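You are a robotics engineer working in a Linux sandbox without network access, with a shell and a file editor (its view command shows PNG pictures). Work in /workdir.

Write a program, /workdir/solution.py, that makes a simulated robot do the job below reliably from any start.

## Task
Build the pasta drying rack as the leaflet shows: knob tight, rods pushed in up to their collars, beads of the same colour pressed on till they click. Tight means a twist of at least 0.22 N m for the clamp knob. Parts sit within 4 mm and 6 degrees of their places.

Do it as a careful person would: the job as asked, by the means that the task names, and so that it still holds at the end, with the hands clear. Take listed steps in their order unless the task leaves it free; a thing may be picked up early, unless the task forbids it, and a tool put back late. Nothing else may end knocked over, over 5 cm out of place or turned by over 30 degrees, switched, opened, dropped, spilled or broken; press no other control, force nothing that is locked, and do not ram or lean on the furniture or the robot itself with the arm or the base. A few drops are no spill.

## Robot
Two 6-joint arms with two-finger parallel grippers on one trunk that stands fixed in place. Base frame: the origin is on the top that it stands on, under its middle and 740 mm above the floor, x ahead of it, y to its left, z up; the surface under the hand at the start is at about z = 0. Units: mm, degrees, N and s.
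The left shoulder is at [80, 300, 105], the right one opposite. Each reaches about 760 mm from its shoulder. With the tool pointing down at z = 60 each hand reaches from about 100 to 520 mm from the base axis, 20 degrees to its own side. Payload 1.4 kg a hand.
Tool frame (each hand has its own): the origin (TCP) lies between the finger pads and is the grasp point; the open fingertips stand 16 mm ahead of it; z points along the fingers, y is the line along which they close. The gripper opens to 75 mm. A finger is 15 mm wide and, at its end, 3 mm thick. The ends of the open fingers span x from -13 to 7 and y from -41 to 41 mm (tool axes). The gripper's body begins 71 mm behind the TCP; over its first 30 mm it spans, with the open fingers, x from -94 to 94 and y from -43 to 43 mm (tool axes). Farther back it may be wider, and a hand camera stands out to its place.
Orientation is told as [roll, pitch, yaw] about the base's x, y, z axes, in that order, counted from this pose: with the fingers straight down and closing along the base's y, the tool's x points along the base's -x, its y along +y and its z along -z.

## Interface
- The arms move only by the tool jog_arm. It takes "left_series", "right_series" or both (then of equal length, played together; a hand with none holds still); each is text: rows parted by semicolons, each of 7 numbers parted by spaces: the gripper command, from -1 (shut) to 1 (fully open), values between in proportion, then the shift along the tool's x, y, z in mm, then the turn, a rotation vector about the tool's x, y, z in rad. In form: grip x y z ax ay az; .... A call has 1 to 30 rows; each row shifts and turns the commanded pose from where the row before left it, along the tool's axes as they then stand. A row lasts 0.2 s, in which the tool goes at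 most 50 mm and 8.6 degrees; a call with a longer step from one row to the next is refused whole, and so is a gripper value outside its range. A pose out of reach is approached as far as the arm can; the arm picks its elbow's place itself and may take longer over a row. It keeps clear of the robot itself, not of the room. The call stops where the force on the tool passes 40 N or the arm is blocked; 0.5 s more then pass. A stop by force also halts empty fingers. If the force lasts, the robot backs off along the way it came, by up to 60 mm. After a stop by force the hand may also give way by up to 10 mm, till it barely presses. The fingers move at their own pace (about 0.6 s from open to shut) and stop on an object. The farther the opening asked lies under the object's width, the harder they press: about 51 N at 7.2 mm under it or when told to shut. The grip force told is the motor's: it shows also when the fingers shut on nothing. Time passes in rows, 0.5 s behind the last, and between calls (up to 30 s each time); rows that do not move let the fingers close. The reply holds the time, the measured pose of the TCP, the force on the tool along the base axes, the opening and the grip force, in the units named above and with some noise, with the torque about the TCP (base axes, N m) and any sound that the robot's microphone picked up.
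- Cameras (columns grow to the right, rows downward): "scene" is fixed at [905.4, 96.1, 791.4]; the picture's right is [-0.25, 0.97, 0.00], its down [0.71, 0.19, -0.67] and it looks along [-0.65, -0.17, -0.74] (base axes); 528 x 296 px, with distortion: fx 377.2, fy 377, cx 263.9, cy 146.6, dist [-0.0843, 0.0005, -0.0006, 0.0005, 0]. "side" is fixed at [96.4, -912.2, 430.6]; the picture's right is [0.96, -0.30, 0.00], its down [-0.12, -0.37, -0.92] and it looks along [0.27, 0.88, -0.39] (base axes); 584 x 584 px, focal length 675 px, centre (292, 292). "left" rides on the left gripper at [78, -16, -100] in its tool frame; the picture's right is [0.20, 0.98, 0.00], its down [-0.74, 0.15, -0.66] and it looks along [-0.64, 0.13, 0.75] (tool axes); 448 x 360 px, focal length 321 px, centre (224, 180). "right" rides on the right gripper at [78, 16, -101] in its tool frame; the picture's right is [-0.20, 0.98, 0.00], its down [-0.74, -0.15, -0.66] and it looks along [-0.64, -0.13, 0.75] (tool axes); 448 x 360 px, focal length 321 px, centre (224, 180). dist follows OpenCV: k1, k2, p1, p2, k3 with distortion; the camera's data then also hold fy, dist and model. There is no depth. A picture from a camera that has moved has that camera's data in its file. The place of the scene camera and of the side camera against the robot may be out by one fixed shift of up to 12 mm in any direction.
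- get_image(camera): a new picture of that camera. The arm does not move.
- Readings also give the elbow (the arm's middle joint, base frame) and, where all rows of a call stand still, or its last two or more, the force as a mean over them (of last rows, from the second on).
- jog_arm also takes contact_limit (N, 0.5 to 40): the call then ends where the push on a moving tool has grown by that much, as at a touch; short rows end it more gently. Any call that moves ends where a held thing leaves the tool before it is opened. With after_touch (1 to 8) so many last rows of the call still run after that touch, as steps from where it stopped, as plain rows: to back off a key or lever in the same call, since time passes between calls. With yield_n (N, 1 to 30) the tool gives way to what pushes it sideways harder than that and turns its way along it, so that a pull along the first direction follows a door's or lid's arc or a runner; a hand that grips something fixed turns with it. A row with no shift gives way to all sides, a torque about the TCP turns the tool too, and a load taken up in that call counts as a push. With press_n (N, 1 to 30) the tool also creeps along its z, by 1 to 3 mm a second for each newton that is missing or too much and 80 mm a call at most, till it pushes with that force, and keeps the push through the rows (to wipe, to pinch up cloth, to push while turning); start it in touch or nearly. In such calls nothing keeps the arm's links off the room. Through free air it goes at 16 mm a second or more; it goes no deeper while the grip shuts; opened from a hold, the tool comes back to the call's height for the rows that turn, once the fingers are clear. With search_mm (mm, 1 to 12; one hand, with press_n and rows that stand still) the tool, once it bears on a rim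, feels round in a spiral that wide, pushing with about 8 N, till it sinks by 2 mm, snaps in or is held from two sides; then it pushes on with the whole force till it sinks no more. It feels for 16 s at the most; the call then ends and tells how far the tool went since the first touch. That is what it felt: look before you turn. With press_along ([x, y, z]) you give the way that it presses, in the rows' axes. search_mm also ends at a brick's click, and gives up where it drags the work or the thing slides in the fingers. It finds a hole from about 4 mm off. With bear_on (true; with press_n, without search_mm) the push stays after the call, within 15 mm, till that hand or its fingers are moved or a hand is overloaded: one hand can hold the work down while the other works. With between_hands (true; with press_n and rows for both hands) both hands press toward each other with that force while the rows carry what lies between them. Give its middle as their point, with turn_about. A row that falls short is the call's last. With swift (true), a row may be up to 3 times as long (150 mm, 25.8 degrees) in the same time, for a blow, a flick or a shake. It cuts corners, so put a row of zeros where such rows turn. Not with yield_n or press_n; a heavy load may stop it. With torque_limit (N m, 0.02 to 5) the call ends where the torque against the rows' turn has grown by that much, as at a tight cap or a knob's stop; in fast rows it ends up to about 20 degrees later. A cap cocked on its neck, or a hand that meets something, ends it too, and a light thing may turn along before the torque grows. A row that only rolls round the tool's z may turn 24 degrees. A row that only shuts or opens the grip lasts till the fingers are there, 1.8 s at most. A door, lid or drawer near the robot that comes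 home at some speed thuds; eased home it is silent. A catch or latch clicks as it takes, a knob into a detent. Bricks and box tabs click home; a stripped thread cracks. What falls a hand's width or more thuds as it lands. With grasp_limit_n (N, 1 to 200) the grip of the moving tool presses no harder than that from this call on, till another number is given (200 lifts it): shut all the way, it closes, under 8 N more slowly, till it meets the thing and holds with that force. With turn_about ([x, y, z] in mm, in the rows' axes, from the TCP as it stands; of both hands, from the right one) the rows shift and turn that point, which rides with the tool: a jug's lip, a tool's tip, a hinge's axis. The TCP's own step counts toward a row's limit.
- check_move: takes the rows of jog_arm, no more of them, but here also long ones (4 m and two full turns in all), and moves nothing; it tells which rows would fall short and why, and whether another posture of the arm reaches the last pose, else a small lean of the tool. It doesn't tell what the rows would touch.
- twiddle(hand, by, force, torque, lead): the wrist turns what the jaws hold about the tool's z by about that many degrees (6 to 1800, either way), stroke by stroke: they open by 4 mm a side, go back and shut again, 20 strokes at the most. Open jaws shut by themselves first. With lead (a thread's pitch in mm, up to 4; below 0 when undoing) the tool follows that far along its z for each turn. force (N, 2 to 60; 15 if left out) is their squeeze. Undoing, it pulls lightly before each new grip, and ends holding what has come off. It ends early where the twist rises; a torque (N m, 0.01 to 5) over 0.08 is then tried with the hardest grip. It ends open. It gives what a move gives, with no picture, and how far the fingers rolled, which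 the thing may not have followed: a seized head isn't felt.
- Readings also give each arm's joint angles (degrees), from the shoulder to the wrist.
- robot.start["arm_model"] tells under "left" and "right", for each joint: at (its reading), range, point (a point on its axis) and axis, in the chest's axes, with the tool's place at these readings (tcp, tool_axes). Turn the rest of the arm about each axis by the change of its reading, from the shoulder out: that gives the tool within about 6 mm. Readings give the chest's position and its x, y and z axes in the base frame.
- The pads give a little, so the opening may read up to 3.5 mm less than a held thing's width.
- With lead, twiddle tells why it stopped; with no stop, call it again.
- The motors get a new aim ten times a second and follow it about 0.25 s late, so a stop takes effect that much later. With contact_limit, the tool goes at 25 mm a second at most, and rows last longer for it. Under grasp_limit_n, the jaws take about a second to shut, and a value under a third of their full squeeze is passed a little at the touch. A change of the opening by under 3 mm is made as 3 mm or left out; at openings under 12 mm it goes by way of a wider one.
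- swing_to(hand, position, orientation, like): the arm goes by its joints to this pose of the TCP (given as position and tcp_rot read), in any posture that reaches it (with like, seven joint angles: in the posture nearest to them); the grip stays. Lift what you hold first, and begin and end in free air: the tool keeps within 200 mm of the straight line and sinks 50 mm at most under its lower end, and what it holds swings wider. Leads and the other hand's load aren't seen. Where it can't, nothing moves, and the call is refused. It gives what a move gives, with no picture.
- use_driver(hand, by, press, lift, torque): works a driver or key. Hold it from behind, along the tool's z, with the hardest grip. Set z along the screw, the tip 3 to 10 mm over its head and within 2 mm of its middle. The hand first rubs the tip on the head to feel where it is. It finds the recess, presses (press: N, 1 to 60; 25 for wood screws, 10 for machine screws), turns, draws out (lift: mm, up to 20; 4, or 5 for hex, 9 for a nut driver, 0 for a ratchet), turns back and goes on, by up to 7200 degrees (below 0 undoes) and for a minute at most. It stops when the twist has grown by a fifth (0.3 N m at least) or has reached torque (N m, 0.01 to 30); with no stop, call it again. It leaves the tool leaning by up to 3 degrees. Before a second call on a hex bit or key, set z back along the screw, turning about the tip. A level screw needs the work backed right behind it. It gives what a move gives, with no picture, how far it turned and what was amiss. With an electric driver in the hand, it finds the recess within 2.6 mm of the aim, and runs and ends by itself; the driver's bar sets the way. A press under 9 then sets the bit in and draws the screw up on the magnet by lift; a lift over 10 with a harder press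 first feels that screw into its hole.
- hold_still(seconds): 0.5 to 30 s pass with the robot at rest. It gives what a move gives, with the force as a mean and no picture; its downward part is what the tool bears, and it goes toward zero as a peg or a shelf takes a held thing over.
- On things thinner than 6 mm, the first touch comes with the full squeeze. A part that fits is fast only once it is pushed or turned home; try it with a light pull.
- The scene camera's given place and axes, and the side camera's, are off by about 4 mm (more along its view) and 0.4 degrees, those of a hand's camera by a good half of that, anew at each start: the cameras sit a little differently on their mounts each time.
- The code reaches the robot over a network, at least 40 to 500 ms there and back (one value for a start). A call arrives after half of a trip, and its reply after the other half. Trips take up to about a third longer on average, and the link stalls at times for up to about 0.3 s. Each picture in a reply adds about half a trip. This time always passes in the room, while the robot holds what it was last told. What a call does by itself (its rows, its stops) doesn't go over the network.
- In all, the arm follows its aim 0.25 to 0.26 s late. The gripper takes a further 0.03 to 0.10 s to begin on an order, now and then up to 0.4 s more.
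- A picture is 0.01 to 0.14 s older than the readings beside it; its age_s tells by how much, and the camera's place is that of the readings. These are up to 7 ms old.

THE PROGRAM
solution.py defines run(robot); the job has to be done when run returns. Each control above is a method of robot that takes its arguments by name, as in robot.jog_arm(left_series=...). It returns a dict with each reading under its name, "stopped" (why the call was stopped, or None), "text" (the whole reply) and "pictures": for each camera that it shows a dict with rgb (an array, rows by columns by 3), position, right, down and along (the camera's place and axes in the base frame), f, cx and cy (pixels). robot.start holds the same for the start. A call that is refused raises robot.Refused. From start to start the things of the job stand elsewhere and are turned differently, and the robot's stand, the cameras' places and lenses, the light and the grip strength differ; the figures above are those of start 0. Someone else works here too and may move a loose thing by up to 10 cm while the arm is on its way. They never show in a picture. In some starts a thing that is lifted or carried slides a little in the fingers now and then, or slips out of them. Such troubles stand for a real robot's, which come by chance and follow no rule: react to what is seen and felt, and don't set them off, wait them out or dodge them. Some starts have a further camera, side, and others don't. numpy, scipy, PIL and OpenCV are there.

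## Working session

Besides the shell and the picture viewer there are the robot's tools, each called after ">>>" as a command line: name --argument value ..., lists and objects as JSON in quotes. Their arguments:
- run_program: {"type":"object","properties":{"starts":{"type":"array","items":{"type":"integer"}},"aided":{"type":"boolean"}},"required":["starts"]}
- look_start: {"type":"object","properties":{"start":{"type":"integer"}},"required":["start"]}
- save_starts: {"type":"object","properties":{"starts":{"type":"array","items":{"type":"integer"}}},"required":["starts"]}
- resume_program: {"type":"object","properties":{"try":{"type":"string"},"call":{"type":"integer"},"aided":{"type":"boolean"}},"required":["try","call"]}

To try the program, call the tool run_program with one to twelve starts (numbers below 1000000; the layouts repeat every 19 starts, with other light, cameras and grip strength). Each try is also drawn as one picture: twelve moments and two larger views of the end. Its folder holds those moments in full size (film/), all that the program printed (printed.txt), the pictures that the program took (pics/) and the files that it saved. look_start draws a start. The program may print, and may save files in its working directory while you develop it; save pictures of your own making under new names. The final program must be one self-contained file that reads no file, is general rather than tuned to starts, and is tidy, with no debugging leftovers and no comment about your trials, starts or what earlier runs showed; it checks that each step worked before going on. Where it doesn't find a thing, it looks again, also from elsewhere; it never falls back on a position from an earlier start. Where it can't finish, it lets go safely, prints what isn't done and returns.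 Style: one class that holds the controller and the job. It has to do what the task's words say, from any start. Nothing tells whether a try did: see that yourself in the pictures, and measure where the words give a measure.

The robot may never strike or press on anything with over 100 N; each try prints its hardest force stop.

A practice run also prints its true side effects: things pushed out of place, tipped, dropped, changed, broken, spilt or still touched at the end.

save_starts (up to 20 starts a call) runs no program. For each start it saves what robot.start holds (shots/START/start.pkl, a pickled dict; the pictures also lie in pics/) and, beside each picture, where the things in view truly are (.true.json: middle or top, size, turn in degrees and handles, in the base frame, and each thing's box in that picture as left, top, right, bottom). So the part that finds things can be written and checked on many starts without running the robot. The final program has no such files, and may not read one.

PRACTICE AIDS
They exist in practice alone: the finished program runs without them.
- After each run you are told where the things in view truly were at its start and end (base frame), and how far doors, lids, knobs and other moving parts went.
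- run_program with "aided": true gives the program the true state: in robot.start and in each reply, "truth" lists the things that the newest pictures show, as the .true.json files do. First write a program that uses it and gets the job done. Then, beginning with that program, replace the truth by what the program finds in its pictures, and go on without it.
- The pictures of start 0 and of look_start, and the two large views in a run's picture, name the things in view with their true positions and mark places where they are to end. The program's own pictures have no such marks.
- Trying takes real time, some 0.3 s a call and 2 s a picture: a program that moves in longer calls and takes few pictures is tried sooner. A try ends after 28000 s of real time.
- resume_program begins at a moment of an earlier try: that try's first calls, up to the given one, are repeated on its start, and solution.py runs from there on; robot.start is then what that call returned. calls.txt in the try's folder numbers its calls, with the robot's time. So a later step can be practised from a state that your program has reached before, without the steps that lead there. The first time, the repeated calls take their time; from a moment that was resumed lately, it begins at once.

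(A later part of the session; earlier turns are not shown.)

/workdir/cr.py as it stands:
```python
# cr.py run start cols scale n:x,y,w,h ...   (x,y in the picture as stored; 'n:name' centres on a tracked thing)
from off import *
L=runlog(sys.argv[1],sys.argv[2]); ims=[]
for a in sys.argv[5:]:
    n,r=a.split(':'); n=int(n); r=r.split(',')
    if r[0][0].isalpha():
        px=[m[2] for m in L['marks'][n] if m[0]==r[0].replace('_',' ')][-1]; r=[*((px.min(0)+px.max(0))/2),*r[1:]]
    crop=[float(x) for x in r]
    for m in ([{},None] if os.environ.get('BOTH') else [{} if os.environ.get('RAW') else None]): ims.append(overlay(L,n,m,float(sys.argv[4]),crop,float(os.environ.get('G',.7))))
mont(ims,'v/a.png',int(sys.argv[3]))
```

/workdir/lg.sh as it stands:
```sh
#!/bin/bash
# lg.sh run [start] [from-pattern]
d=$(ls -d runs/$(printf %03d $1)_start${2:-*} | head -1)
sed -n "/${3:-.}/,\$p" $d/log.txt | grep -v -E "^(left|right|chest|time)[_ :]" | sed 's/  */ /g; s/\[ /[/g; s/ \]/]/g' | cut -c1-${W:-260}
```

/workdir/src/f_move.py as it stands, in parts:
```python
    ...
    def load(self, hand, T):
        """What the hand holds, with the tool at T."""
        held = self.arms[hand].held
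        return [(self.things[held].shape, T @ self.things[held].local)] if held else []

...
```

```bash
cd /workdir; W=200 ./lg.sh 31 29 "STEP fit_bead_blue" | sed '/STEP fit_bead_yellow/q' | sed 's/dq\[[^]]*\]//' | grep -v -E "^ (holder|base|post)" | sed -n '1,100p'
```

```text
=== STEP fit_bead_blue t1218 cpu62 20:03:22
#590 t1223 r 17r d[52.5 -275.9 5.2] at[247.4 -330.5 205.4]  F[-0.6 1. -2.1] M[-0.03, 0.0, -0.01] g28.9 
#591 t1224 l 1r d[-0.3 -0.3 0.4] at[167.3 121.6 227.5]  F[1.4 0.6 0.3] M[0.01, -0.02, 0.01] g40.2 
#592 t1227 l 10r d[121.8 238.5 -140.4] at[289.1 360.1 87.1]  F[-1.7 -2. -0.3] M[0.05, 0.0, 0.04] g40.2 
#593 t1227 PIC left
 blue bead True m0.85 n58 d[-0.1 -0.2 0.3] [0. -0. -0.2] -> [297.6 329.7 26.2] y3.2 t0.0
#594 t1229 l 7r d[4.2 -11.2 -33.6] at[293. 348.8 52.5]  F[-1.1 -1. 0.1] M[0.02, 0.03, 0.01] g40.2 
#595 t1229 PIC left
 blue bead True m0.78 n59 d[0.1 0.3 -0.] [0. -0. -0.4] -> [297.7 329.8 26.2] y3.1 t0.0
#596 t1231 l 5r d[0.2 -6.8 -17.7] at[292.9 341.4 34.7]  F[0. 0.2 -0.2] M[0.01, -0.01, -0.01] g40.2 
#597 t1232 l 3r d[1.3 -1.2 0.1] at[294.2 340.2 34.8]  F[-0.2 0.7 0.7] M[0.03, 0.07, 0.0] g40.2 
#598 t1234 l 3r d[0.7 -0.4 0.1] at[294.9 339.8 34.9]  F[-1.5 0. -0.8] M[0.04, -0.03, -0.02] g40.2 
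#599 t1235 l 3r d[0.1 -0.7 -0.1] at[295.1 339.1 34.8]  F[0.5 1.1 1.5] M[0.01, 0.02, -0.04] g40.2 
#600 t1236 l 1r d[1.2 0.2 -0.1] at[296.3 339.3 34.6]  F[0.6 1.2 0.5] M[-0.03, -0.14, -0.01] g20.0 
#601 t1238 l 6r d[-2.2 -0.5 22.2] at[294.1 338.9 56.9]  F[0.9 -0.1 -5.4] M[0.02, 0.01, 0.04] g20.0 
#602 t1238 PIC left
 tray False m0.11 n104 d[-0.9 -0.1 -0.1] [-0. 0.1 -0.3] -> [331.6 247.3 -0.2] y3.0 t0.5
 blue bead True m0.70 n28 d[0.4 -0.2 0.3] [0.1 -0.1 0.1] -> [294.4 329.3 48.8] y2.8 t0.8
#603 t1241 l 9r d[45.7 -139.9 94.3] at[339.6 198.9 151.1]  F[-2. 1.7 -1.8] M[-0.01, -0.04, -0.02] g19.7 
#604 t1242 r 1r d[0. 0. 0.] at[247.2 -330.8 205.3]  F[0.9 0.2 0.2] M[-0.01, -0.01, -0.01] g28.9 
#605 t1246 r 17r d[128.8 280.1 -9.1] at[376.1 -50.7 196.2]  F[-2.3 -1. -3.] M[-0.03, -0.02, -0.03] g28.9 
#606 t1246 PIC right
 tray True m0.91 n61 d[-2.8 1.5 1.1] [0. -0.1 0.3] -> [331.6 247.3 -0.2] y3.0 t0.5
 beam True m0.85 n220 d[-0.3 -0. -0.9] [0.9 -0.1 0.] -> [279.4 11.6 151.4] y7.3 t0.7
 blue rod True m0.75 n212 d[-0.1 -2.1 0.6] [2.1 -0.2 -1.7] -> [366.9 21.1 150.5] y5.7 t1.8
#607 t1249 r 7r d[-2.7 15.7 -30.8] at[373.8 -37.2 164.6]  F[4. 2.7 2.4] M[-0.11, 0.02, 0.02] g28.9 
#608 t1249 PIC right
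 beam True m0.83 n112 d[0.2 0.3 -0.5] [0.1 0.1 0.3] -> [279.5 11.5 151.3] y7.2 t0.7
 blue rod True m0.78 n206 d[0.1 -0.8 0.4] [0.3 -0.1 -0.4] -> [367. 21. 150.4] y5.5 t2.1
#609 t1251 r 5r d[0.1 11.8 -10.3] at[373.1 -26.4 153.7]  F[-0.1 -0.9 0.9] M[0.0, 0.02, -0.01] g28.9 
#610 t1252 r 2r d[-1.9 0.8 -4.] at[371.1 -25.6 149.7]  F[2.8 0.5 1.5] M[-0.03, 0.03, 0.02] g28.9 
#611 t1253 r 1r d[0.5 -0.8 -1.6] at[371.6 -26.4 148.2]  F[1.3 0.5 1.5] M[-0.03, 0.04, -0.04] g28.9 
#612 t1254 r 1r d[-0.7 -1.1 1.4] at[371. -27.5 149.5]  F[0.2 0.5 -0.3] M[-0.02, 0.01, -0.01] g28.9 
#613 t1254 r 1r d[0.1 -0.6 0.5] at[371.1 -28.1 150.]  F[-0.9 -1.1 -0.4] M[-0.01, -0.05, 0.02] g8.9 
#614 t1254 PIC right
 beam True m0.85 n57 d[-0.5 0.1 -0.1] [0.1 -0.3 0.2] -> [279. 11.5 151.3] y7.1 t0.6
 blue rod True m0.82 n97 d[0.5 1. 0.2] [0.8 0. -0.5] -> [366.9 19.7 150.4] y4.9 t1.7
#615 t1254 PIC left
 beam True m0.86 n25 d[-0.7 -0.5 -0.1] [-0.1 -0.3 0.] -> [278.9 11.4 151.3] y7.0 t0.5
 blue rod True m0.75 n60 d[-0.1 -0.1 -0.] [-0.2 -0. 0.3] -> [366.7 19.7 150.3] y5.1 t1.6
 blue bead True m0.74 n28 d[0.2 1.2 0.1] [-0.4 -0. -0.] -> [340.9 189.6 143.5] y7.7 t2.1
#616 t1258 l 8r d[12.6 -31.7 5.8] at[352.5 166.6 157.5]  F[2.8 -0.6 1.5] M[0.07, 0.02, 0.03] g19.7 
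#617 t1258 PIC right
 beam True m0.83 n58 d[0.1 0.3 -0.2] [0.1 0. 0.1] -> [279. 11.5 151.3] y7.0 t0.5
 blue rod True m0.81 n97 d[0.2 0.1 0.] [0.1 -0. -0.2] -> [366.8 19.7 150.3] y5.0 t1.6
#618 t1258 PIC left
 beam True m0.88 n36 d[-0.8 -0.3 -0.] [-0.1 -0.3 0.1] -> [278.8 11.4 151.3] y7.1 t0.4
 blue rod True m0.80 n51 d[-0.2 0. -0.3] [-0.3 0. 0.1] -> [366.6 19.7 150.1] y5.1 t1.5
 blue bead True m0.72 n28 d[0.2 0.6 0.] [-0.2 -0. 0.] -> [353.2 157.8 149.3] y5.1 t2.4
#619 t1260 l 4r d[0.1 -4.2 0.3] at[352.6 161.9 157.8]  F[-0.2 0. 0.2] M[0.02, 0.01, -0.03] g19.7 
#620 t1261 l 3r d[1.3 1.4 2.6] at[353.9 163.4 160.3]  F[-0.5 -0.7 -1.4] M[0.0, -0.03, 0.03] g19.7 
#621 t1263 l 3r d[1.7 1. 0.8] at[355.7 164.3 161.2]  F[1.1 -2.1 1.] M[0.02, 0.02, 0.02] g19.7 
#622 t1265 l 7r d[0.2 -4.8 -0.6] at[355.9 159.5 160.5]  F[-2.7 3.3 -1.] M[-0.03, 0.04, -0.02] g19.7 
#623 t1266 l 5r d[-0.2 9.8 -0.8] at[355.6 169.3 159.7]  F[2.2 -1. 0.5] M[0.0, 0.02, 0.02] g19.7 
#624 t1268 l 4r d[0.2 -4.2 0.8] at[355.8 165.1 160.5]  F[-2. 0.3 -0.7] M[0.04, 0.0, -0.02] g19.7 
#625 t1269 l 3r d[-0.5 -0.7 0.1] at[355.3 164.3 160.6]  F[0.5 0.7 0.5] M[0.04, -0.03, 0.0] g19.7 
#626 t1272 l 8r d[-0.2 -13.7 0.1] at[355.2 150.6 160.7]  F[-1. 0.5 -0.3] M[0.02, -0.02, -0.02] g19.7 
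#627 t1272 PIC right
 beam True m0.81 n59 d[1.2 0.6 -0.2] [0.3 0.4 -0.1] -> [279.9 11.6 151.2] y6.9 t0.8
 blue rod True m0.80 n96 d[0.3 0. 0.1] [0.1 -0. -0.2] -> [367.8 18.5 149.4] y4.9 t1.0
#628 t1272 PIC left
 beam True m0.74 n53 d[-1. -0.6 -0.2] [-0.4 -0.1 0.4] -> [279.4 11.5 151.2] y7.3 t0.7
 blue rod True m0.91 n22 d[-0.4 -0. -0.1] [-0. 0. 0.2] -> [367.6 18.5 149.4] y4.9 t1.0
 blue bead True m0.71 n28 d[0.1 0.5 0.] [-0.2 0. -0.] -> [356.3 142.1 152.8] y4.9 t1.4
#629 t1273 l 2r d[0.8 -2.2 0.3] at[356.4 148.1 161.1]  F[0.2 2.6 -0.2] M[-0.02, 0.06, 0.0] g19.7 
#629 t1273 r 2r d[-0.4 2.9 0.2] at[371.3 -28.5 150.1]  F[2.2 -0.8 2.5] M[0.03, 0.05, 0.06] g8.9 
#630 t1275 l 4r d[-0.2 -1.1 0.1] at[356.2 147. 161.2]  F[1.2 4.1 1.8] M[0.1, 0.04, 0.0] g19.7 
#630 t1275 r 4r d[-0.3 0.8 0.2] at[371.1 -27.7 150.2]  F[0.1 -5.7 -1.3] M[-0.05, -0.06, -0.04] g8.9 
#631 t1276 l 4r d[-0.2 -1.2 -0.2] at[356. 145.8 161.]  F[-3.3 10.5 -0.4] M[0.04, 0.02, 0.0] g19.7 
#631 t1276 r 4r d[0.4 1.2 0.5] at[371.5 -26.4 150.7]  F[4.2 -6.4 1.4] M[-0.15, -0.05, -0.02] g8.9 
#632 t1278 l 5r d[0.1 -0.4 0.2] at[356.1 145.3 161.3]  F[-1.7 13.1 -0.8] M[0.05, 0.03, -0.01] g19.7 
#632 t1278 r 3r d[-0.2 1. 0.] at[371.3 -25.5 150.8]  F[-0.3 -12.5 -2.] M[0.05, -0.05, -0.01] g8.9 
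#633 t1280 l 5r d[0.1 -0.8 0.4] at[356.2 144.6 161.7]  F[-4.5 15.4 -1.3] M[0.06, -0.03, 0.02] g19.7 
#633 t1280 r 4r d[0.2 1.1 0.1] at[371.5 -24.3 150.9]  F[1.6 -14.6 0.2] M[0.0, -0.02, 0.01] g8.9 
#634 t1282 l 5r d[0.1 -0.9 0.1] at[356.3 143.7 161.8]  F[0.4 15.4 2.4] M[0.34, 0.08, 0.0] g19.7 heard: snap
#634 t1282 r 4r d[0.7 1. -0.] at[372.1 -23.3 150.8]  F[1.6 -16.4 -0.7] M[-0.19, -0.07, -0.02] g8.9 heard: snap
#635 t1285 l 15r d[0.6 5.5 -1.1] at[356.8 149.1 160.8]  F[2.8 -2.4 0.9] M[0.1, 0.04, -0.02] g19.7 
#635 t1285 r 14r d[-0. -5.7 -1.] at[372.1 -29. 149.8]  F[1.4 1.6 0.9] M[-0.15, 0.0, 0.05] g8.9 
#636 t1286 l 1r d[-0.1 -0. 0.] at[356.8 149.1 160.8]  F[-0.5 -1.9 -0.5] M[0.1, -0.02, -0.01] g19.7 
#637 t1287 l 1r d[-0.1 0.2 0.1] at[356.7 149.4 160.9]  F[-0.5 0.4 -0.4] M[-0.05, 0.02, -0.02] g39.7 
#638 t1289 l 7r d[0. 13.7 42.6] at[356.7 163.1 203.5]  F[1.7 -1.9 1.6] M[0.04, 0.0, 0.07] g39.7 
#639 t1291 r 5r d[-0.4 3.9 1.6] at[371.7 -25.2 151.4]  F[-2.1 -1. 0.] M[0.01, 0.0, 0.02] g8.9 
#640 t1291 PIC left
 beam True m0.75 n148 d[-0.4 0.9 -0.2] [-1. 0.2 0.4] -> [278.9 12.6 151.1] y7.5 t0.8
 blue rod True m0.80 n60 d[0.4 -0.2 0.1] [-0.3 -0. 0.] -> [365.9 24.6 151.] y7.0 t0.8
#641 t1291 PIC right
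 beam True m0.84 n57 d[-0.1 0. 0.1] [0.3 -0.3 0.4] -> [278.9 12.8 151.1] y7.8 t0.6
 blue rod True m0.81 n97 d[0.2 0. 0.1] [0.1 -0. -0.2] -> [366. 23.1 150.3] y6.9 t0.8
#642 t1292 r 1r d[0.5 0.8 0.5] at[372.5 -25.9 151.3]  F[2.1 0.9 1.2] M[0.0, 0.06, -0.04] g8.9 
#643 t1294 r 1r d[-0.8 -0.3 -1.7] at[371.7 -26.2 149.6]  F[2.1 0.8 1.3] M[-0.01, 0.01, 0.04] g28.9 
#644 t1296 r 7r d[1.4 -21.7 35.9] at[373.1 -47.9 185.5]  F[-4.1 -1.4 -3.] M[0.0, -0.01, 0.0] g28.9 
=== END fit_bead_blue None
 TRUTH post [278 11 99] y-82 t0 e[1 1 0] | beam [278 11 151] y-82 t0 e[1 2 0] | disc [278 11 170] y-148 t0 e[1 1 1] | red rod [191 -2 151] y-161 t88 e[1 3 1] | yellow rod [237 5 151] y-2 t88 e[0 2 1] 
=== CHECKPOINT fit_bead_green 644
=== STEP fit_bead_green t1296 cpu65 20:08:04
#645 t1300 r 17r d[-125.1 -282. 19.8] at[248. -329.9 205.4]  F[1.3 0.6 0.2] M[0.01, -0.02, 0.03] g28.9 
#646 t1301 l 1r d[0. 0. 0.] at[356.8 163.8 203.3]  F[0.4 0.9 0.3] M[0.0, 0.0, 0.02] g39.7 
#647 t1304 l 9r d[-122.3 196.3 -116.] at[234.4 360.1 87.3]  F[0.8 -1.1 -0.2] M[0.07, 0.0, 0.02] g39.7 
#648 t1304 PIC left
 green bead False m0.15 n60 d[-0.8 -0.1 0.] [-0. 0. 0.2] -> [242.7 327.9 26.1] y3.4 t0.0
```

```bash
cd /workdir; RAW=1 python3 sv.py 31 29 2 1.6 595 602 648 2>&1 | tail -3; cat sv.py | head -20
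```

```text
# sv.py run start cols scale n1 n2 ... | a:b
from off import *
L=runlog(sys.argv[1],sys.argv[2]); pics=[k[0] for k in L['calls'] if k[1]=='get_image']; ns=[]
for a in sys.argv[5:]:
    if ':' in a: lo,hi=map(int,a.split(':')); ns+=[n for n in pics if lo<=n<=hi]
    else: ns.append(int(a))
mont([overlay(L,n,{} if os.environ.get('RAW') else None,float(sys.argv[4])) for n in ns],'v/a.png',int(sys.argv[3]))
```

View /workdir/v/a.png

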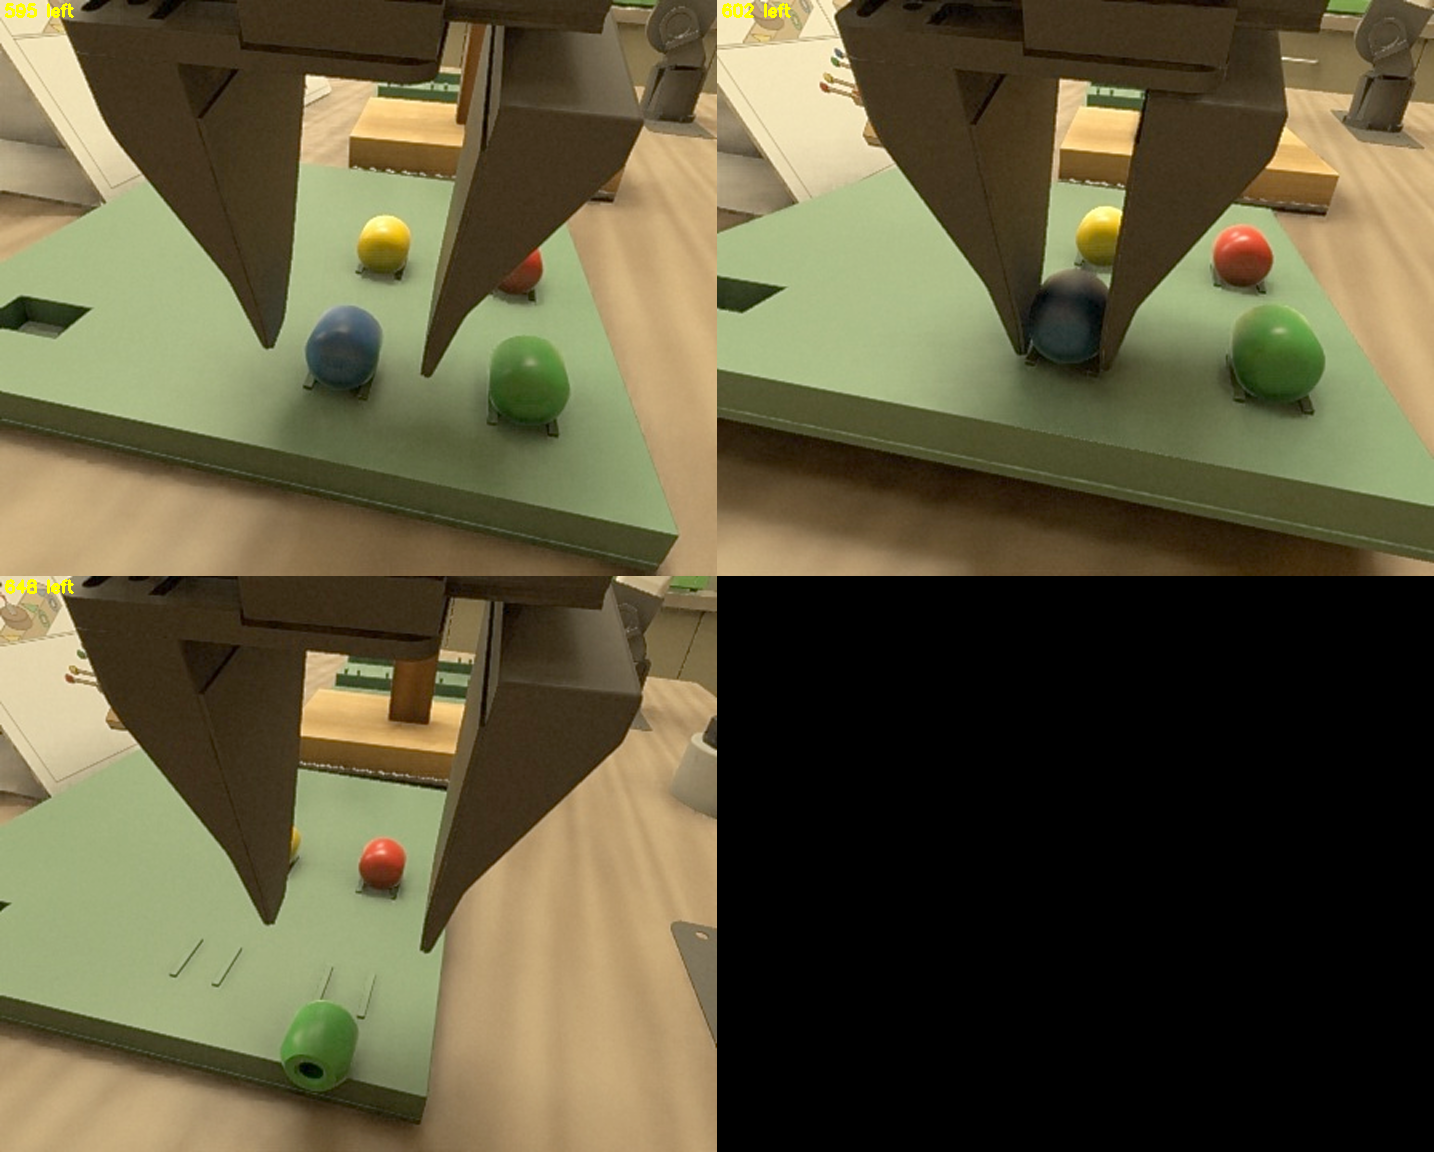

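```bash
cd /workdir; W=170 ./lg.sh 31 29 "STEP fit_bead_yellow" | sed '/RECOVER/q' | sed 's/dq\[[^]]*\]//' | grep -v -E "^ (holder|base|post|tray)" | sed -n '14,84p'; RAW=1 python3 sv.py 31 29 3 1.1 772:790 2>&1 | tail -3
```

```text
#753 t1462 l 1r d[2.9 0.2 0.2] at[299.9 264.8 35.5]  F[-0.1 0. 0.1] M[0.03, -0.05, -0.01] g19.7 
#754 t1464 l 6r d[-3.1 3.8 28.2] at[296.8 268.7 63.7]  F[0.1 -0.1 -3.] M[0.0, -0.03, 0.01] g19.7 
#755 t1464 PIC left
 yellow bead True m0.70 n25 d[-0.1 0.4 0.8] [-0.5 0. -0.] -> [297.8 259.1 55.9] y2.3 t1.2
#756 t1466 l 8r d[-87.2 -87.9 89.7] at[210.3 180.8 154.1]  F[0.1 -0.1 -0.7] M[-0.02, -0.01, -0.04] g19.7 
#757 t1468 r 1r d[-0.1 0. 0.] at[247.1 -329.5 205.6]  F[0.7 1.2 0.8] M[-0.04, 0.0, 0.03] g28.9 
#758 t1472 r 17r d[-0.2 261. -9.8] at[246.9 -68.6 195.8]  F[-1.6 -3.4 -4.] M[-0.03, 0.03, -0.02] g28.9 
#759 t1472 PIC right
 beam True m0.79 n389 d[0.2 -1.1 0.4] [0.4 0.2 0.2] -> [279.6 12.7 151.2] y8.3 t0.8
 yellow rod True m0.75 n218 d[-0.3 -2.6 0.7] [1.5 0.1 1.1] -> [238.2 4.8 151.9] y9.4 t1.8
#760 t1474 r 7r d[2.3 19.7 -27.5] at[249.2 -50.5 167.2]  F[0.4 0.1 2.] M[-0.09, 0.03, -0.02] g28.9 
#761 t1474 PIC right
 beam True m0.75 n217 d[0.2 0.2 0.] [0.2 -0.1 -0.3] -> [279.7 12.5 151.3] y8.3 t0.9
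 yellow rod True m0.73 n204 d[-0.2 -0.7 0.6] [0.3 0. 0.1] -> [238.3 4.6 152.1] y9.3 t1.9
#762 t1477 r 5r d[-0.5 12.4 -14.7] at[248.3 -39.9 152.2]  F[0.5 -1.7 0.4] M[-0.03, 0.02, 0.02] g28.9 
#763 t1478 r 2r d[-1.4 -2.1 -1.7] at[246.8 -42. 150.5]  F[1.8 0.8 0.9] M[-0.01, 0.0, 0.02] g28.9 
#764 t1479 r 1r d[-0.8 -0.4 0.8] at[246. -42.4 151.3]  F[1.1 1.3 0.7] M[0.0, -0.02, 0.02] g28.9 
#765 t1480 r 1r d[-0.4 -0.4 -0.5] at[245.6 -42.8 150.8]  F[1.8 0.5 0.5] M[-0.02, 0.02, 0.01] g8.9 
#766 t1480 PIC right
 beam True m0.82 n166 d[-0.4 -0.1 0.3] [0.1 -0.2 -0.3] -> [279.4 12.3 151.5] y8.0 t0.9
 yellow rod True m0.77 n95 d[0.2 1.3 -0.2] [0.4 0. -0.3] -> [237.6 3.8 151.4] y8.6 t1.5
#767 t1480 PIC left
 beam True m0.86 n27 d[-0. -0. 0.1] [0. -0.1 -0.] -> [279.3 12.3 151.5] y8.0 t0.9
 yellow rod True m0.67 n29 d[0.1 -0. 0.3] [0.2 0. -0.1] -> [237.7 3.8 151.7] y8.5 t1.7
 yellow bead True m0.70 n24 d[0.3 0.4 0.2] [0.1 -0.1 0.] -> [212.1 171.5 146.] y8.7 t3.4
#768 t1483 l 7r d[-0. -28.9 8.1] at[211. 151.6 162.7]  F[1. 0.1 0.7] M[0.03, 0.01, -0.02] g19.7 
#769 t1483 PIC right
 beam True m0.83 n166 d[-0.1 0.1 0.1] [0.1 -0. 0.] -> [279.3 12.3 151.6] y8.0 t0.9
 yellow rod True m0.77 n96 d[-0.1 0.1 -0.1] [-0. -0. 0.1] -> [237.6 3.9 151.7] y8.5 t1.7
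#770 t1483 PIC left
 beam True m0.79 n62 d[-0. 0.6 0.1] [-0.2 -0.1 0.3] -> [279.3 12.6 151.5] y8.0 t0.8
 yellow rod True m0.86 n50 d[0.3 0.1 -0.1] [-0.3 -0. 0.1] -> [237.7 3.9 151.5] y8.5 t1.6
 yellow bead True m0.71 n24 d[0.1 0.3 -0.] [-0.2 -0. 0.1] -> [212.6 142.2 154.1] y8.4 t2.8
#771 t1486 l 4r d[3.1 -3.7 -0.8] at[214.6 147.4 161.7]  F[-0.1 -0.2 -0.8] M[-0.01, -0.02, 0.01] g19.7 
#772 t1487 l 4r d[-0.5 1.6 1.1] at[214.1 149. 162.8]  F[0.3 -0.6 1.3] M[0.02, 0.03, 0.03] g19.7 
#773 t1488 l 3r d[0.3 0.7 -0.4] at[214.4 149.7 162.5]  F[-0.2 0. -1.7] M[0.0, -0.01, 0.0] g19.7 
#774 t1490 l 8r d[-1.4 -5.8 -1.1] at[213. 143.9 161.4]  F[-0.9 2.1 -1.9] M[-0.03, -0.02, -0.02] g19.7 
#775 t1493 l 7r d[0.8 8.1 0.5] at[213.7 152. 161.9]  F[0.2 -1.8 0.9] M[0.0, -0.02, 0.05] g19.7 
#776 t1494 l 4r d[1. -3.2 0.9] at[214.7 148.9 162.8]  F[-0.4 1.2 -0.9] M[-0.01, 0.0, -0.04] g19.7 
#777 t1495 l 3r d[-0.9 -1.1 -2.] at[213.8 147.8 160.8]  F[-0.1 0.4 -0.7] M[0.01, 0.02, 0.01] g19.7 
#778 t1497 l 4r d[0.9 0.6 1.2] at[214.7 148.4 162.]  F[-0.9 0. -0.7] M[0.04, 0.01, 0.0] g19.7 
#779 t1499 l 8r d[-0.1 -4.6 -1.1] at[214.6 143.8 160.9]  F[-1. 4.2 -1.1] M[-0.06, 0.01, -0.01] g19.7 
#780 t1501 l 7r d[0.5 8.3 1.1] at[215.1 152.1 162.]  F[0.1 -1.2 0.5] M[0.01, -0.01, 0.04] g19.7 
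#781 t1501 PIC right
 beam True m0.81 n169 d[-0.1 -1.3 -0.1] [0.5 0. 0.2] -> [279.4 11.3 151.5] y8.2 t1.1
 yellow rod True m0.77 n96 d[-0.1 0.1 -0.1] [-0. -0. 0.2] -> [238. 2.4 151.2] y8.3 t1.3
#782 t1501 PIC left
 beam True m0.81 n66 d[0.4 0.7 -0.1] [0.1 0.1 0.4] -> [279.6 11.7 151.4] y8.4 t1.2
 yellow rod True m0.90 n34 d[0.2 0. -0.1] [-0.2 0. 0.3] -> [238. 2.5 151.1] y8.3 t1.2
 yellow bead True m0.77 n24 d[0.1 0.2 -0.] [-0.1 0. 0.] -> [216. 143.2 153.2] y8.1 t1.9
#783 t1504 l 5r d[1. -5.6 -0.4] at[215.8 146.6 161.2]  F[0.6 0.5 -0.5] M[-0.01, 0.02, -0.03] g19.7 
#784 t1505 l 3r d[0.4 0.1 0.9] at[216.2 146.6 162.1]  F[0.4 -0.3 -0.9] M[-0.01, 0.0, 0.01] g19.7 
#785 t1506 l 3r d[0.2 0.8 0.2] at[216.4 147.4 162.3]  F[0.6 -0.1 0.] M[-0.01, -0.03, 0.03] g19.7 
#786 t1509 l 8r d[-0.9 -3.6 -2.4] at[215.5 143.8 160.]  F[-2.3 3.3 -0.2] M[0.0, -0.03, -0.04] g19.7 
#787 t1511 l 7r d[-1.1 8.3 1.9] at[214.5 152.1 161.9]  F[1.3 -2.4 1.9] M[0.01, 0.02, 0.02] g19.7 
#788 t1512 l 4r d[2.2 -2.6 0.2] at[216.7 149.5 162.]  F[-1.8 0.6 -1.8] M[-0.01, -0.01, 0.02] g19.7 
#789 t1515 l 8r d[-2.7 -6.2 -2.9] at[214. 143.3 159.1]  F[-1.7 3.1 0.2] M[-0.02, -0.04, 0.01] g19.7 
#790 t1517 l 7r d[0.6 9.6 1.7] at[214.6 152.8 160.8]  F[-0.3 -0.5 0.5] M[0.01, 0.0, 0.01] g19.7 
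#791 t1517 PIC right
 beam True m0.80 n173 d[-0.1 -0.2 0.2] [0.2 0. -0.2] -> [279.6 11.5 151.5] y8.2 t1.3
 yellow rod True m0.78 n96 d[-0.1 0.1 -0.1] [-0.1 -0. 0.2] -> [238.2 2.1 151.2] y8.1 t1.2
#792 t1517 PIC left
 beam True m0.78 n63 d[0.2 0.7 -0.1] [-0. -0. 0.3] -> [279.7 11.8 151.4] y8.3 t1.3
 yellow rod True m0.90 n39 d[0.1 0. -0.] [-0.2 0. 0.4] -> [238.2 2.1 151.2] y8.2 t1.1
 yellow bead True m0.75 n24 d[0.1 0.2 0.] [-0.2 0. 0.] -> [215.8 143.9 152.2] y8.1 t2.0
#793 t1519 l 5r d[-0.5 -5.7 -0.7] at[214.2 147. 159.8]  F[-1.2 1.6 -1.] M[-0.03, 0.02, -0.07] g19.7 
#794 t1521 l 4r d[1.7 0.9 0.9] at[215.9 147.9 160.6]  F[-0.4 0. -0.5] M[-0.01, 0.01, 0.01] g19.7 
#795 t1522 l 4r d[-1.1 0.3 0.1] at[214.8 148.2 160.8]  F[0.9 -1.1 0.] M[0.05, -0.01, -0.03] g19.7 
#796 t1525 l 8r d[-2.3 -5.3 -2.3] at[212.4 142.9 158.5]  F[-0.7 3.4 0.3] M[-0.06, -0.02, 0.0] g19.7 
#797 t1527 l 7r d[0.6 8.2 0.8] at[213. 151.1 159.3]  F[1.6 -1.2 -0.2] M[-0.01, -0.03, 0.04] g19.7 
#798 t1528 l 5r d[1.8 -3.4 0.5] at[214.9 147.7 159.8]  F[-1.5 2.7 -3.] M[-0.01, 0.0, -0.03] g19.7 
```

```bash
cd /workdir; BOTH=1 python3 cr.py 31 29 4 3.2 770:yellow_bead,120,130 782:yellow_bead,120,130 769:yellow_rod,120,130 618:blue_bead,120,130 2>&1 | tail -3; python3 - <<'E'
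import pickle,numpy as np
d=pickle.load(open('runs/031_start29/log.pkl','rb'))
for n,k,kw,r in d['calls']:
    if n in (618,628,767,770,782,792):
        tr=r['truth']; tr=tr['things'] if isinstance(tr,dict) else tr
        for t in tr:
            if t['name'] in(('yellow drying rod','yellow end bead') if n>700 else ('blue drying rod','blue end bead')): print(n,[v for k,v in t.items() if k not in('box',)])
E
```

```text
618 ['blue drying rod', [365.0, 21.0, 151.0], [22.0, 22.0, 240.0], -163.0, 88, [135.0, 168.0]]
618 ['blue end bead', [352.0, 157.0, 150.0], [20.0, 20.0, 22.0], -108.0, 87, [139.0, 161.0]]
628 ['blue drying rod', [366.0, 20.0, 151.0], [22.0, 22.0, 240.0], -167.0, 89, [135.0, 166.0]]
628 ['blue end bead', [355.0, 141.0, 153.0], [20.0, 20.0, 22.0], -127.0, 88, [143.0, 164.0]]
767 ['yellow drying rod', [237.0, 4.0, 151.0], [22.0, 22.0, 240.0], -3.0, 88, [135.0, 167.0]]
767 ['yellow end bead', [211.0, 167.0, 144.0], [20.0, 20.0, 22.0], -77.0, 87, [133.0, 154.0]]
770 ['yellow drying rod', [237.0, 4.0, 151.0], [22.0, 22.0, 240.0], -3.0, 88, [135.0, 167.0]]
770 ['yellow end bead', [211.0, 138.0, 152.0], [20.0, 20.0, 22.0], -80.0, 88, [141.0, 162.0]]
782 ['yellow drying rod', [237.0, 3.0, 151.0], [22.0, 22.0, 240.0], 0.0, 89, [135.0, 166.0]]
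782 ['yellow end bead', [215.0, 139.0, 151.0], [20.0, 20.0, 22.0], -107.0, 89, [140.0, 162.0]]
792 ['yellow drying rod', [237.0, 2.0, 151.0], [22.0, 22.0, 240.0], 1.0, 89, [136.0, 166.0]]
792 ['yellow end bead', [215.0, 139.0, 150.0], [20.0, 20.0, 22.0], -92.0, 89, [139.0, 160.0]]
```

View /workdir/v/a.png

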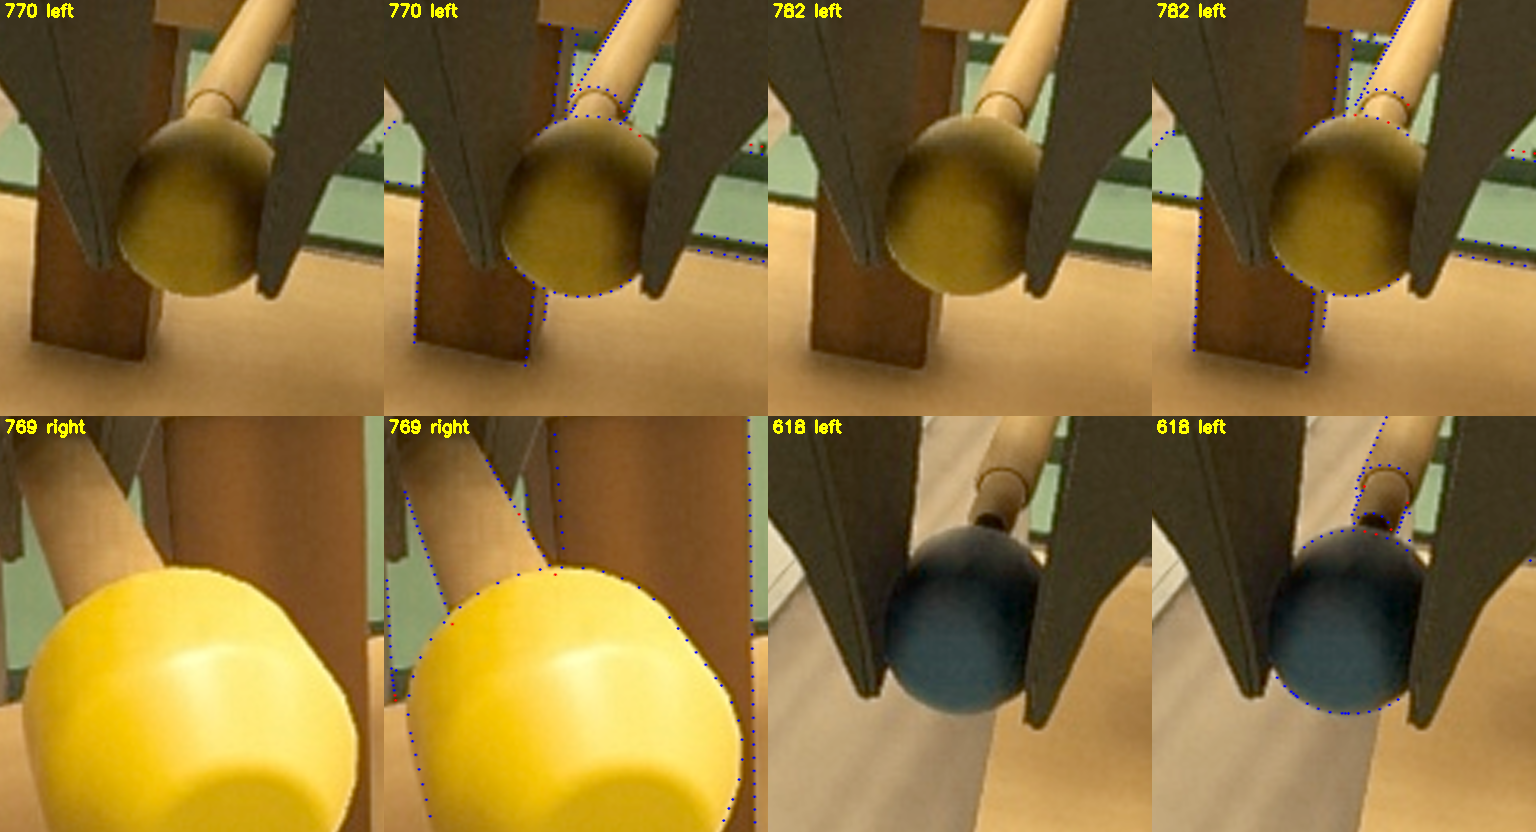

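```bash
cd /workdir; RAW=1 python3 sv.py 31 29 2 1.5 759 761 606 608 2>&1 | tail -3; W=170 ./lg.sh 31 29 "STEP fit_bead_green" | sed '/STEP fit_bead_yellow/q' | sed 's/dq\[[^]]*\]//' | grep -v -E "^ (holder|base|post|tray)" | sed -n '7,50p'
```

```text
!!! FAIL the green bead is not where it was
=== RECOVER
 TRUTH red bead [245 248 26] y164 t90 e[2 4 0] | green bead [238 359 26] y173 t90 e[5 -31 0]
#649 t1305 l 1r d[-3.5 4.6 2.1] at[232. 364.7 89.5]  F[-1. -0.5 -2.5] M[-0.05, -0.06, 0.03] g39.7 
#649 t1305 r 1r d[-1.2 0.6 -1.] at[246.2 -329.7 203.8]  F[0.9 -0.2 2.1] M[-0.01, 0.04, 0.03] g28.9 
#650 t1311 l 26r d[-29.9 -98.3 60.9] at[202.2 266.4 150.3]  F[1.3 1.8 1.7] M[-0.07, -0.02, -0.03] g39.7 
#651 t1311 PIC left
 green bead True m0.92 n60 d[0. 1.1 -0.] [-0. -0. 5.2] -> [240.7 362.8 26.] y-175.2 t0.0
 find green bead True 0.4s [(0.92, [241, 364, 26], 180), (0.92, [241, 364, 26], -150), (0.89, [241, 364, 26], 150), (0.83, [247, 376, 10], 180)]
#652 t1313 l 1r d[0.1 -0.1 -0.] at[202.6 265.1 150.4]  F[0.2 1.1 0.2] M[-0.01, -0.03, -0.03] g39.7 
#653 t1316 l 9r d[31.3 73.9 -66.7] at[233.9 339. 83.7]  F[-0.8 -0.2 -0.1] M[-0.05, 0.04, -0.07] g39.7 
#654 t1316 PIC left
 green bead True m0.81 n59 d[1.3 0.3 0.8] [-0. -0. -4.9] -> [240.4 363.5 26.2] y-179.3 t0.0
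#655 t1318 l 7r d[0.6 13.7 -29.2] at[236. 353.3 53.8]  F[-0.5 -0.9 1.] M[0.05, 0.0, 0.04] g39.7 
#656 t1318 PIC left
 green bead True m0.78 n51 d[0.7 -0.1 0.3] [0. -0. 1.3] -> [239.7 362.9 26.3] y-178.6 t0.0
#657 t1320 l 5r d[-2.4 9.6 -16.8] at[233.3 362.3 36.4]  F[0.1 -0.9 0.7] M[0.02, 0.0, 0.01] g39.7 
#658 t1322 l 4r d[3.5 -0.5 0.2] at[236.9 361.8 36.6]  F[0. 0.4 -0.4] M[0.03, 0.05, -0.03] g39.7 
#659 t1323 l 3r d[-0.7 -1.6 -0.2] at[236.2 360.2 36.5]  F[4. 0.4 0.6] M[0.1, 0.0, -0.05] g39.7 
#660 t1324 l 3r d[-0.7 -0.4 -1.2] at[235.4 359.8 35.3]  F[-1.1 1.5 0.2] M[0.01, 0.01, 0.02] g39.7 
#661 t1325 l 1r d[0. 0.1 -0.1] at[235.5 359.9 35.2]  F[0.3 -0.4 1.] M[-0.06, 0.03, 0.01] g19.7 
#662 t1327 l 6r d[-3.2 2.5 30.6] at[232.2 362.4 65.8]  F[-1.4 1.6 -1.1] M[-0.03, 0.03, -0.06] g19.7 
#663 t1327 PIC left
 green bead True m0.83 n40 d[-0. 1. 1.2] [0.4 0. -0.1] -> [232. 364.6 57.9] y-178.2 t1.1
#665 t1337 l 38r d[63.1 -175.5 89.7] at[295.4 186.4 155.6]  F[2.1 1.3 1.2] M[0.0, -0.01, -0.02] g19.7 
#666 t1338 r 1r d[-0. 0. -0.1] at[245.6 -329.3 203.5]  F[0.2 0.4 0.9] M[0.01, 0.01, 0.02] g28.9 
#667 t1342 r 17r d[83.3 273.2 -9.7] at[328.9 -56.1 193.7]  F[-2.2 -1.9 -1.2] M[-0.05, 0.02, -0.03] g28.9 
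#668 t1342 PIC right
 beam True m0.78 n257 d[0.3 -0.4 -0.1] [0.2 0.1 0.5] -> [279.1 13.1 151.1] y8.2 t0.7
 green rod True m0.77 n220 d[-0.2 -1.5 0.6] [2.2 -0. 0.] -> [320.7 18.1 150.7] y8.3 t2.3
#669 t1344 r 7r d[1.6 19.3 -25.7] at[330.5 -38.6 167.1]  F[0.1 0.6 0.5] M[0.0, -0.02, -0.01] g28.9 
#670 t1344 PIC right
 beam True m0.75 n129 d[-0.1 -0.1 -0.3] [0.1 -0.1 0.1] -> [279.1 12.9 151.1] y8.2 t0.8
 green rod True m0.78 n203 d[-0. -0.5 0.4] [0. -0. -0.1] -> [320.8 17.8 150.7] y8.1 t2.3
#671 t1346 r 5r d[-2.2 11.9 -15.5] at[328.1 -28.4 151.]  F[0. -0.2 0.2] M[0.01, 0.01, -0.01] g28.9 
#672 t1347 r 1r d[-0.9 -0.5 -1.2] at[327.2 -28.9 149.8]  F[2. 0.6 1.1] M[-0.03, -0.01, 0.01] g28.9 
#673 t1348 r 1r d[1. 0.1 -0.7] at[328.1 -28.8 149.1]  F[1.7 0.3 0.3] M[-0.04, -0.01, 0.0] g8.9 
#674 t1348 PIC right
 beam True m0.73 n108 d[0.4 -0.7 0.2] [-0.4 -0. -0.3] -> [279.7 12.4 151.1] y8.0 t0.7
 green rod True m0.79 n95 d[1. -0.1 0.4] [0.5 0. -1.1] -> [321.6 16.1 150.1] y7.4 t1.7
#675 t1348 PIC left
 beam True m0.85 n65 d[-0.5 0. 0.1] [-0.5 -0.1 -0.4] -> [279.4 12.5 151.1] y7.7 t0.6
 green rod True m0.76 n52 d[0.2 -0.1 0.3] [-0. -0. 0.2] -> [321.5 16.1 150.3] y7.5 t1.7
 green bead True m0.71 n33 d[0.2 -0.3 -0.3] [0.3 -0.1 -0.1] -> [295.2 183.4 147.1] y8.6 t3.2
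```

View /workdir/v/a.png

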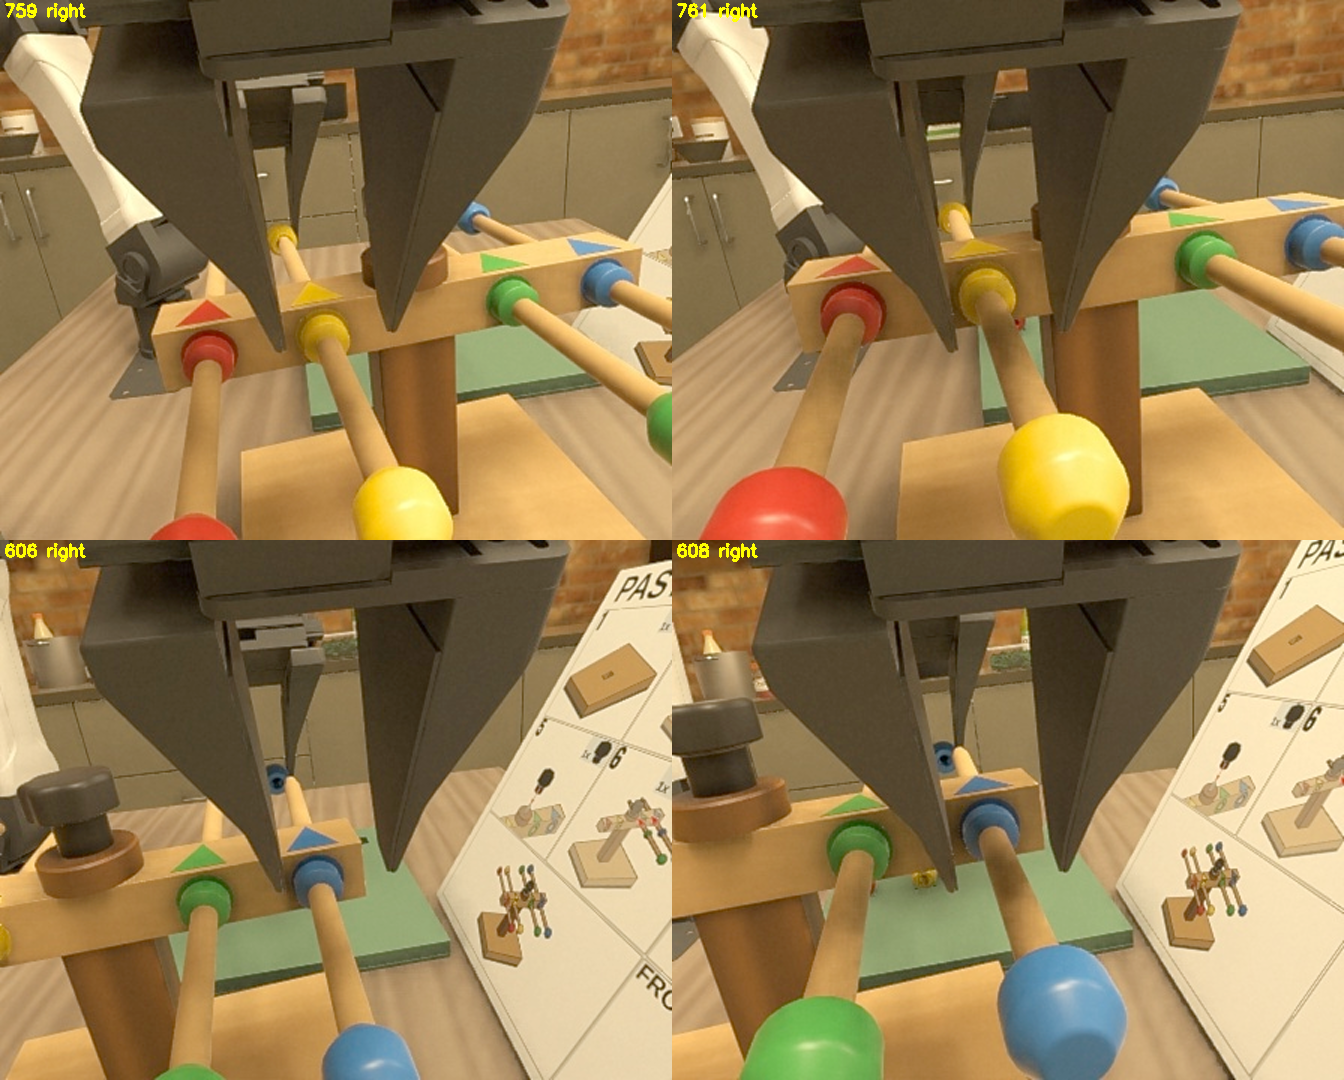

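```bash
cd /workdir; python3 sv.py 31 47 2 1.6 84 87 92 66 2>&1 | tail -3
```

```text
(no output)
```

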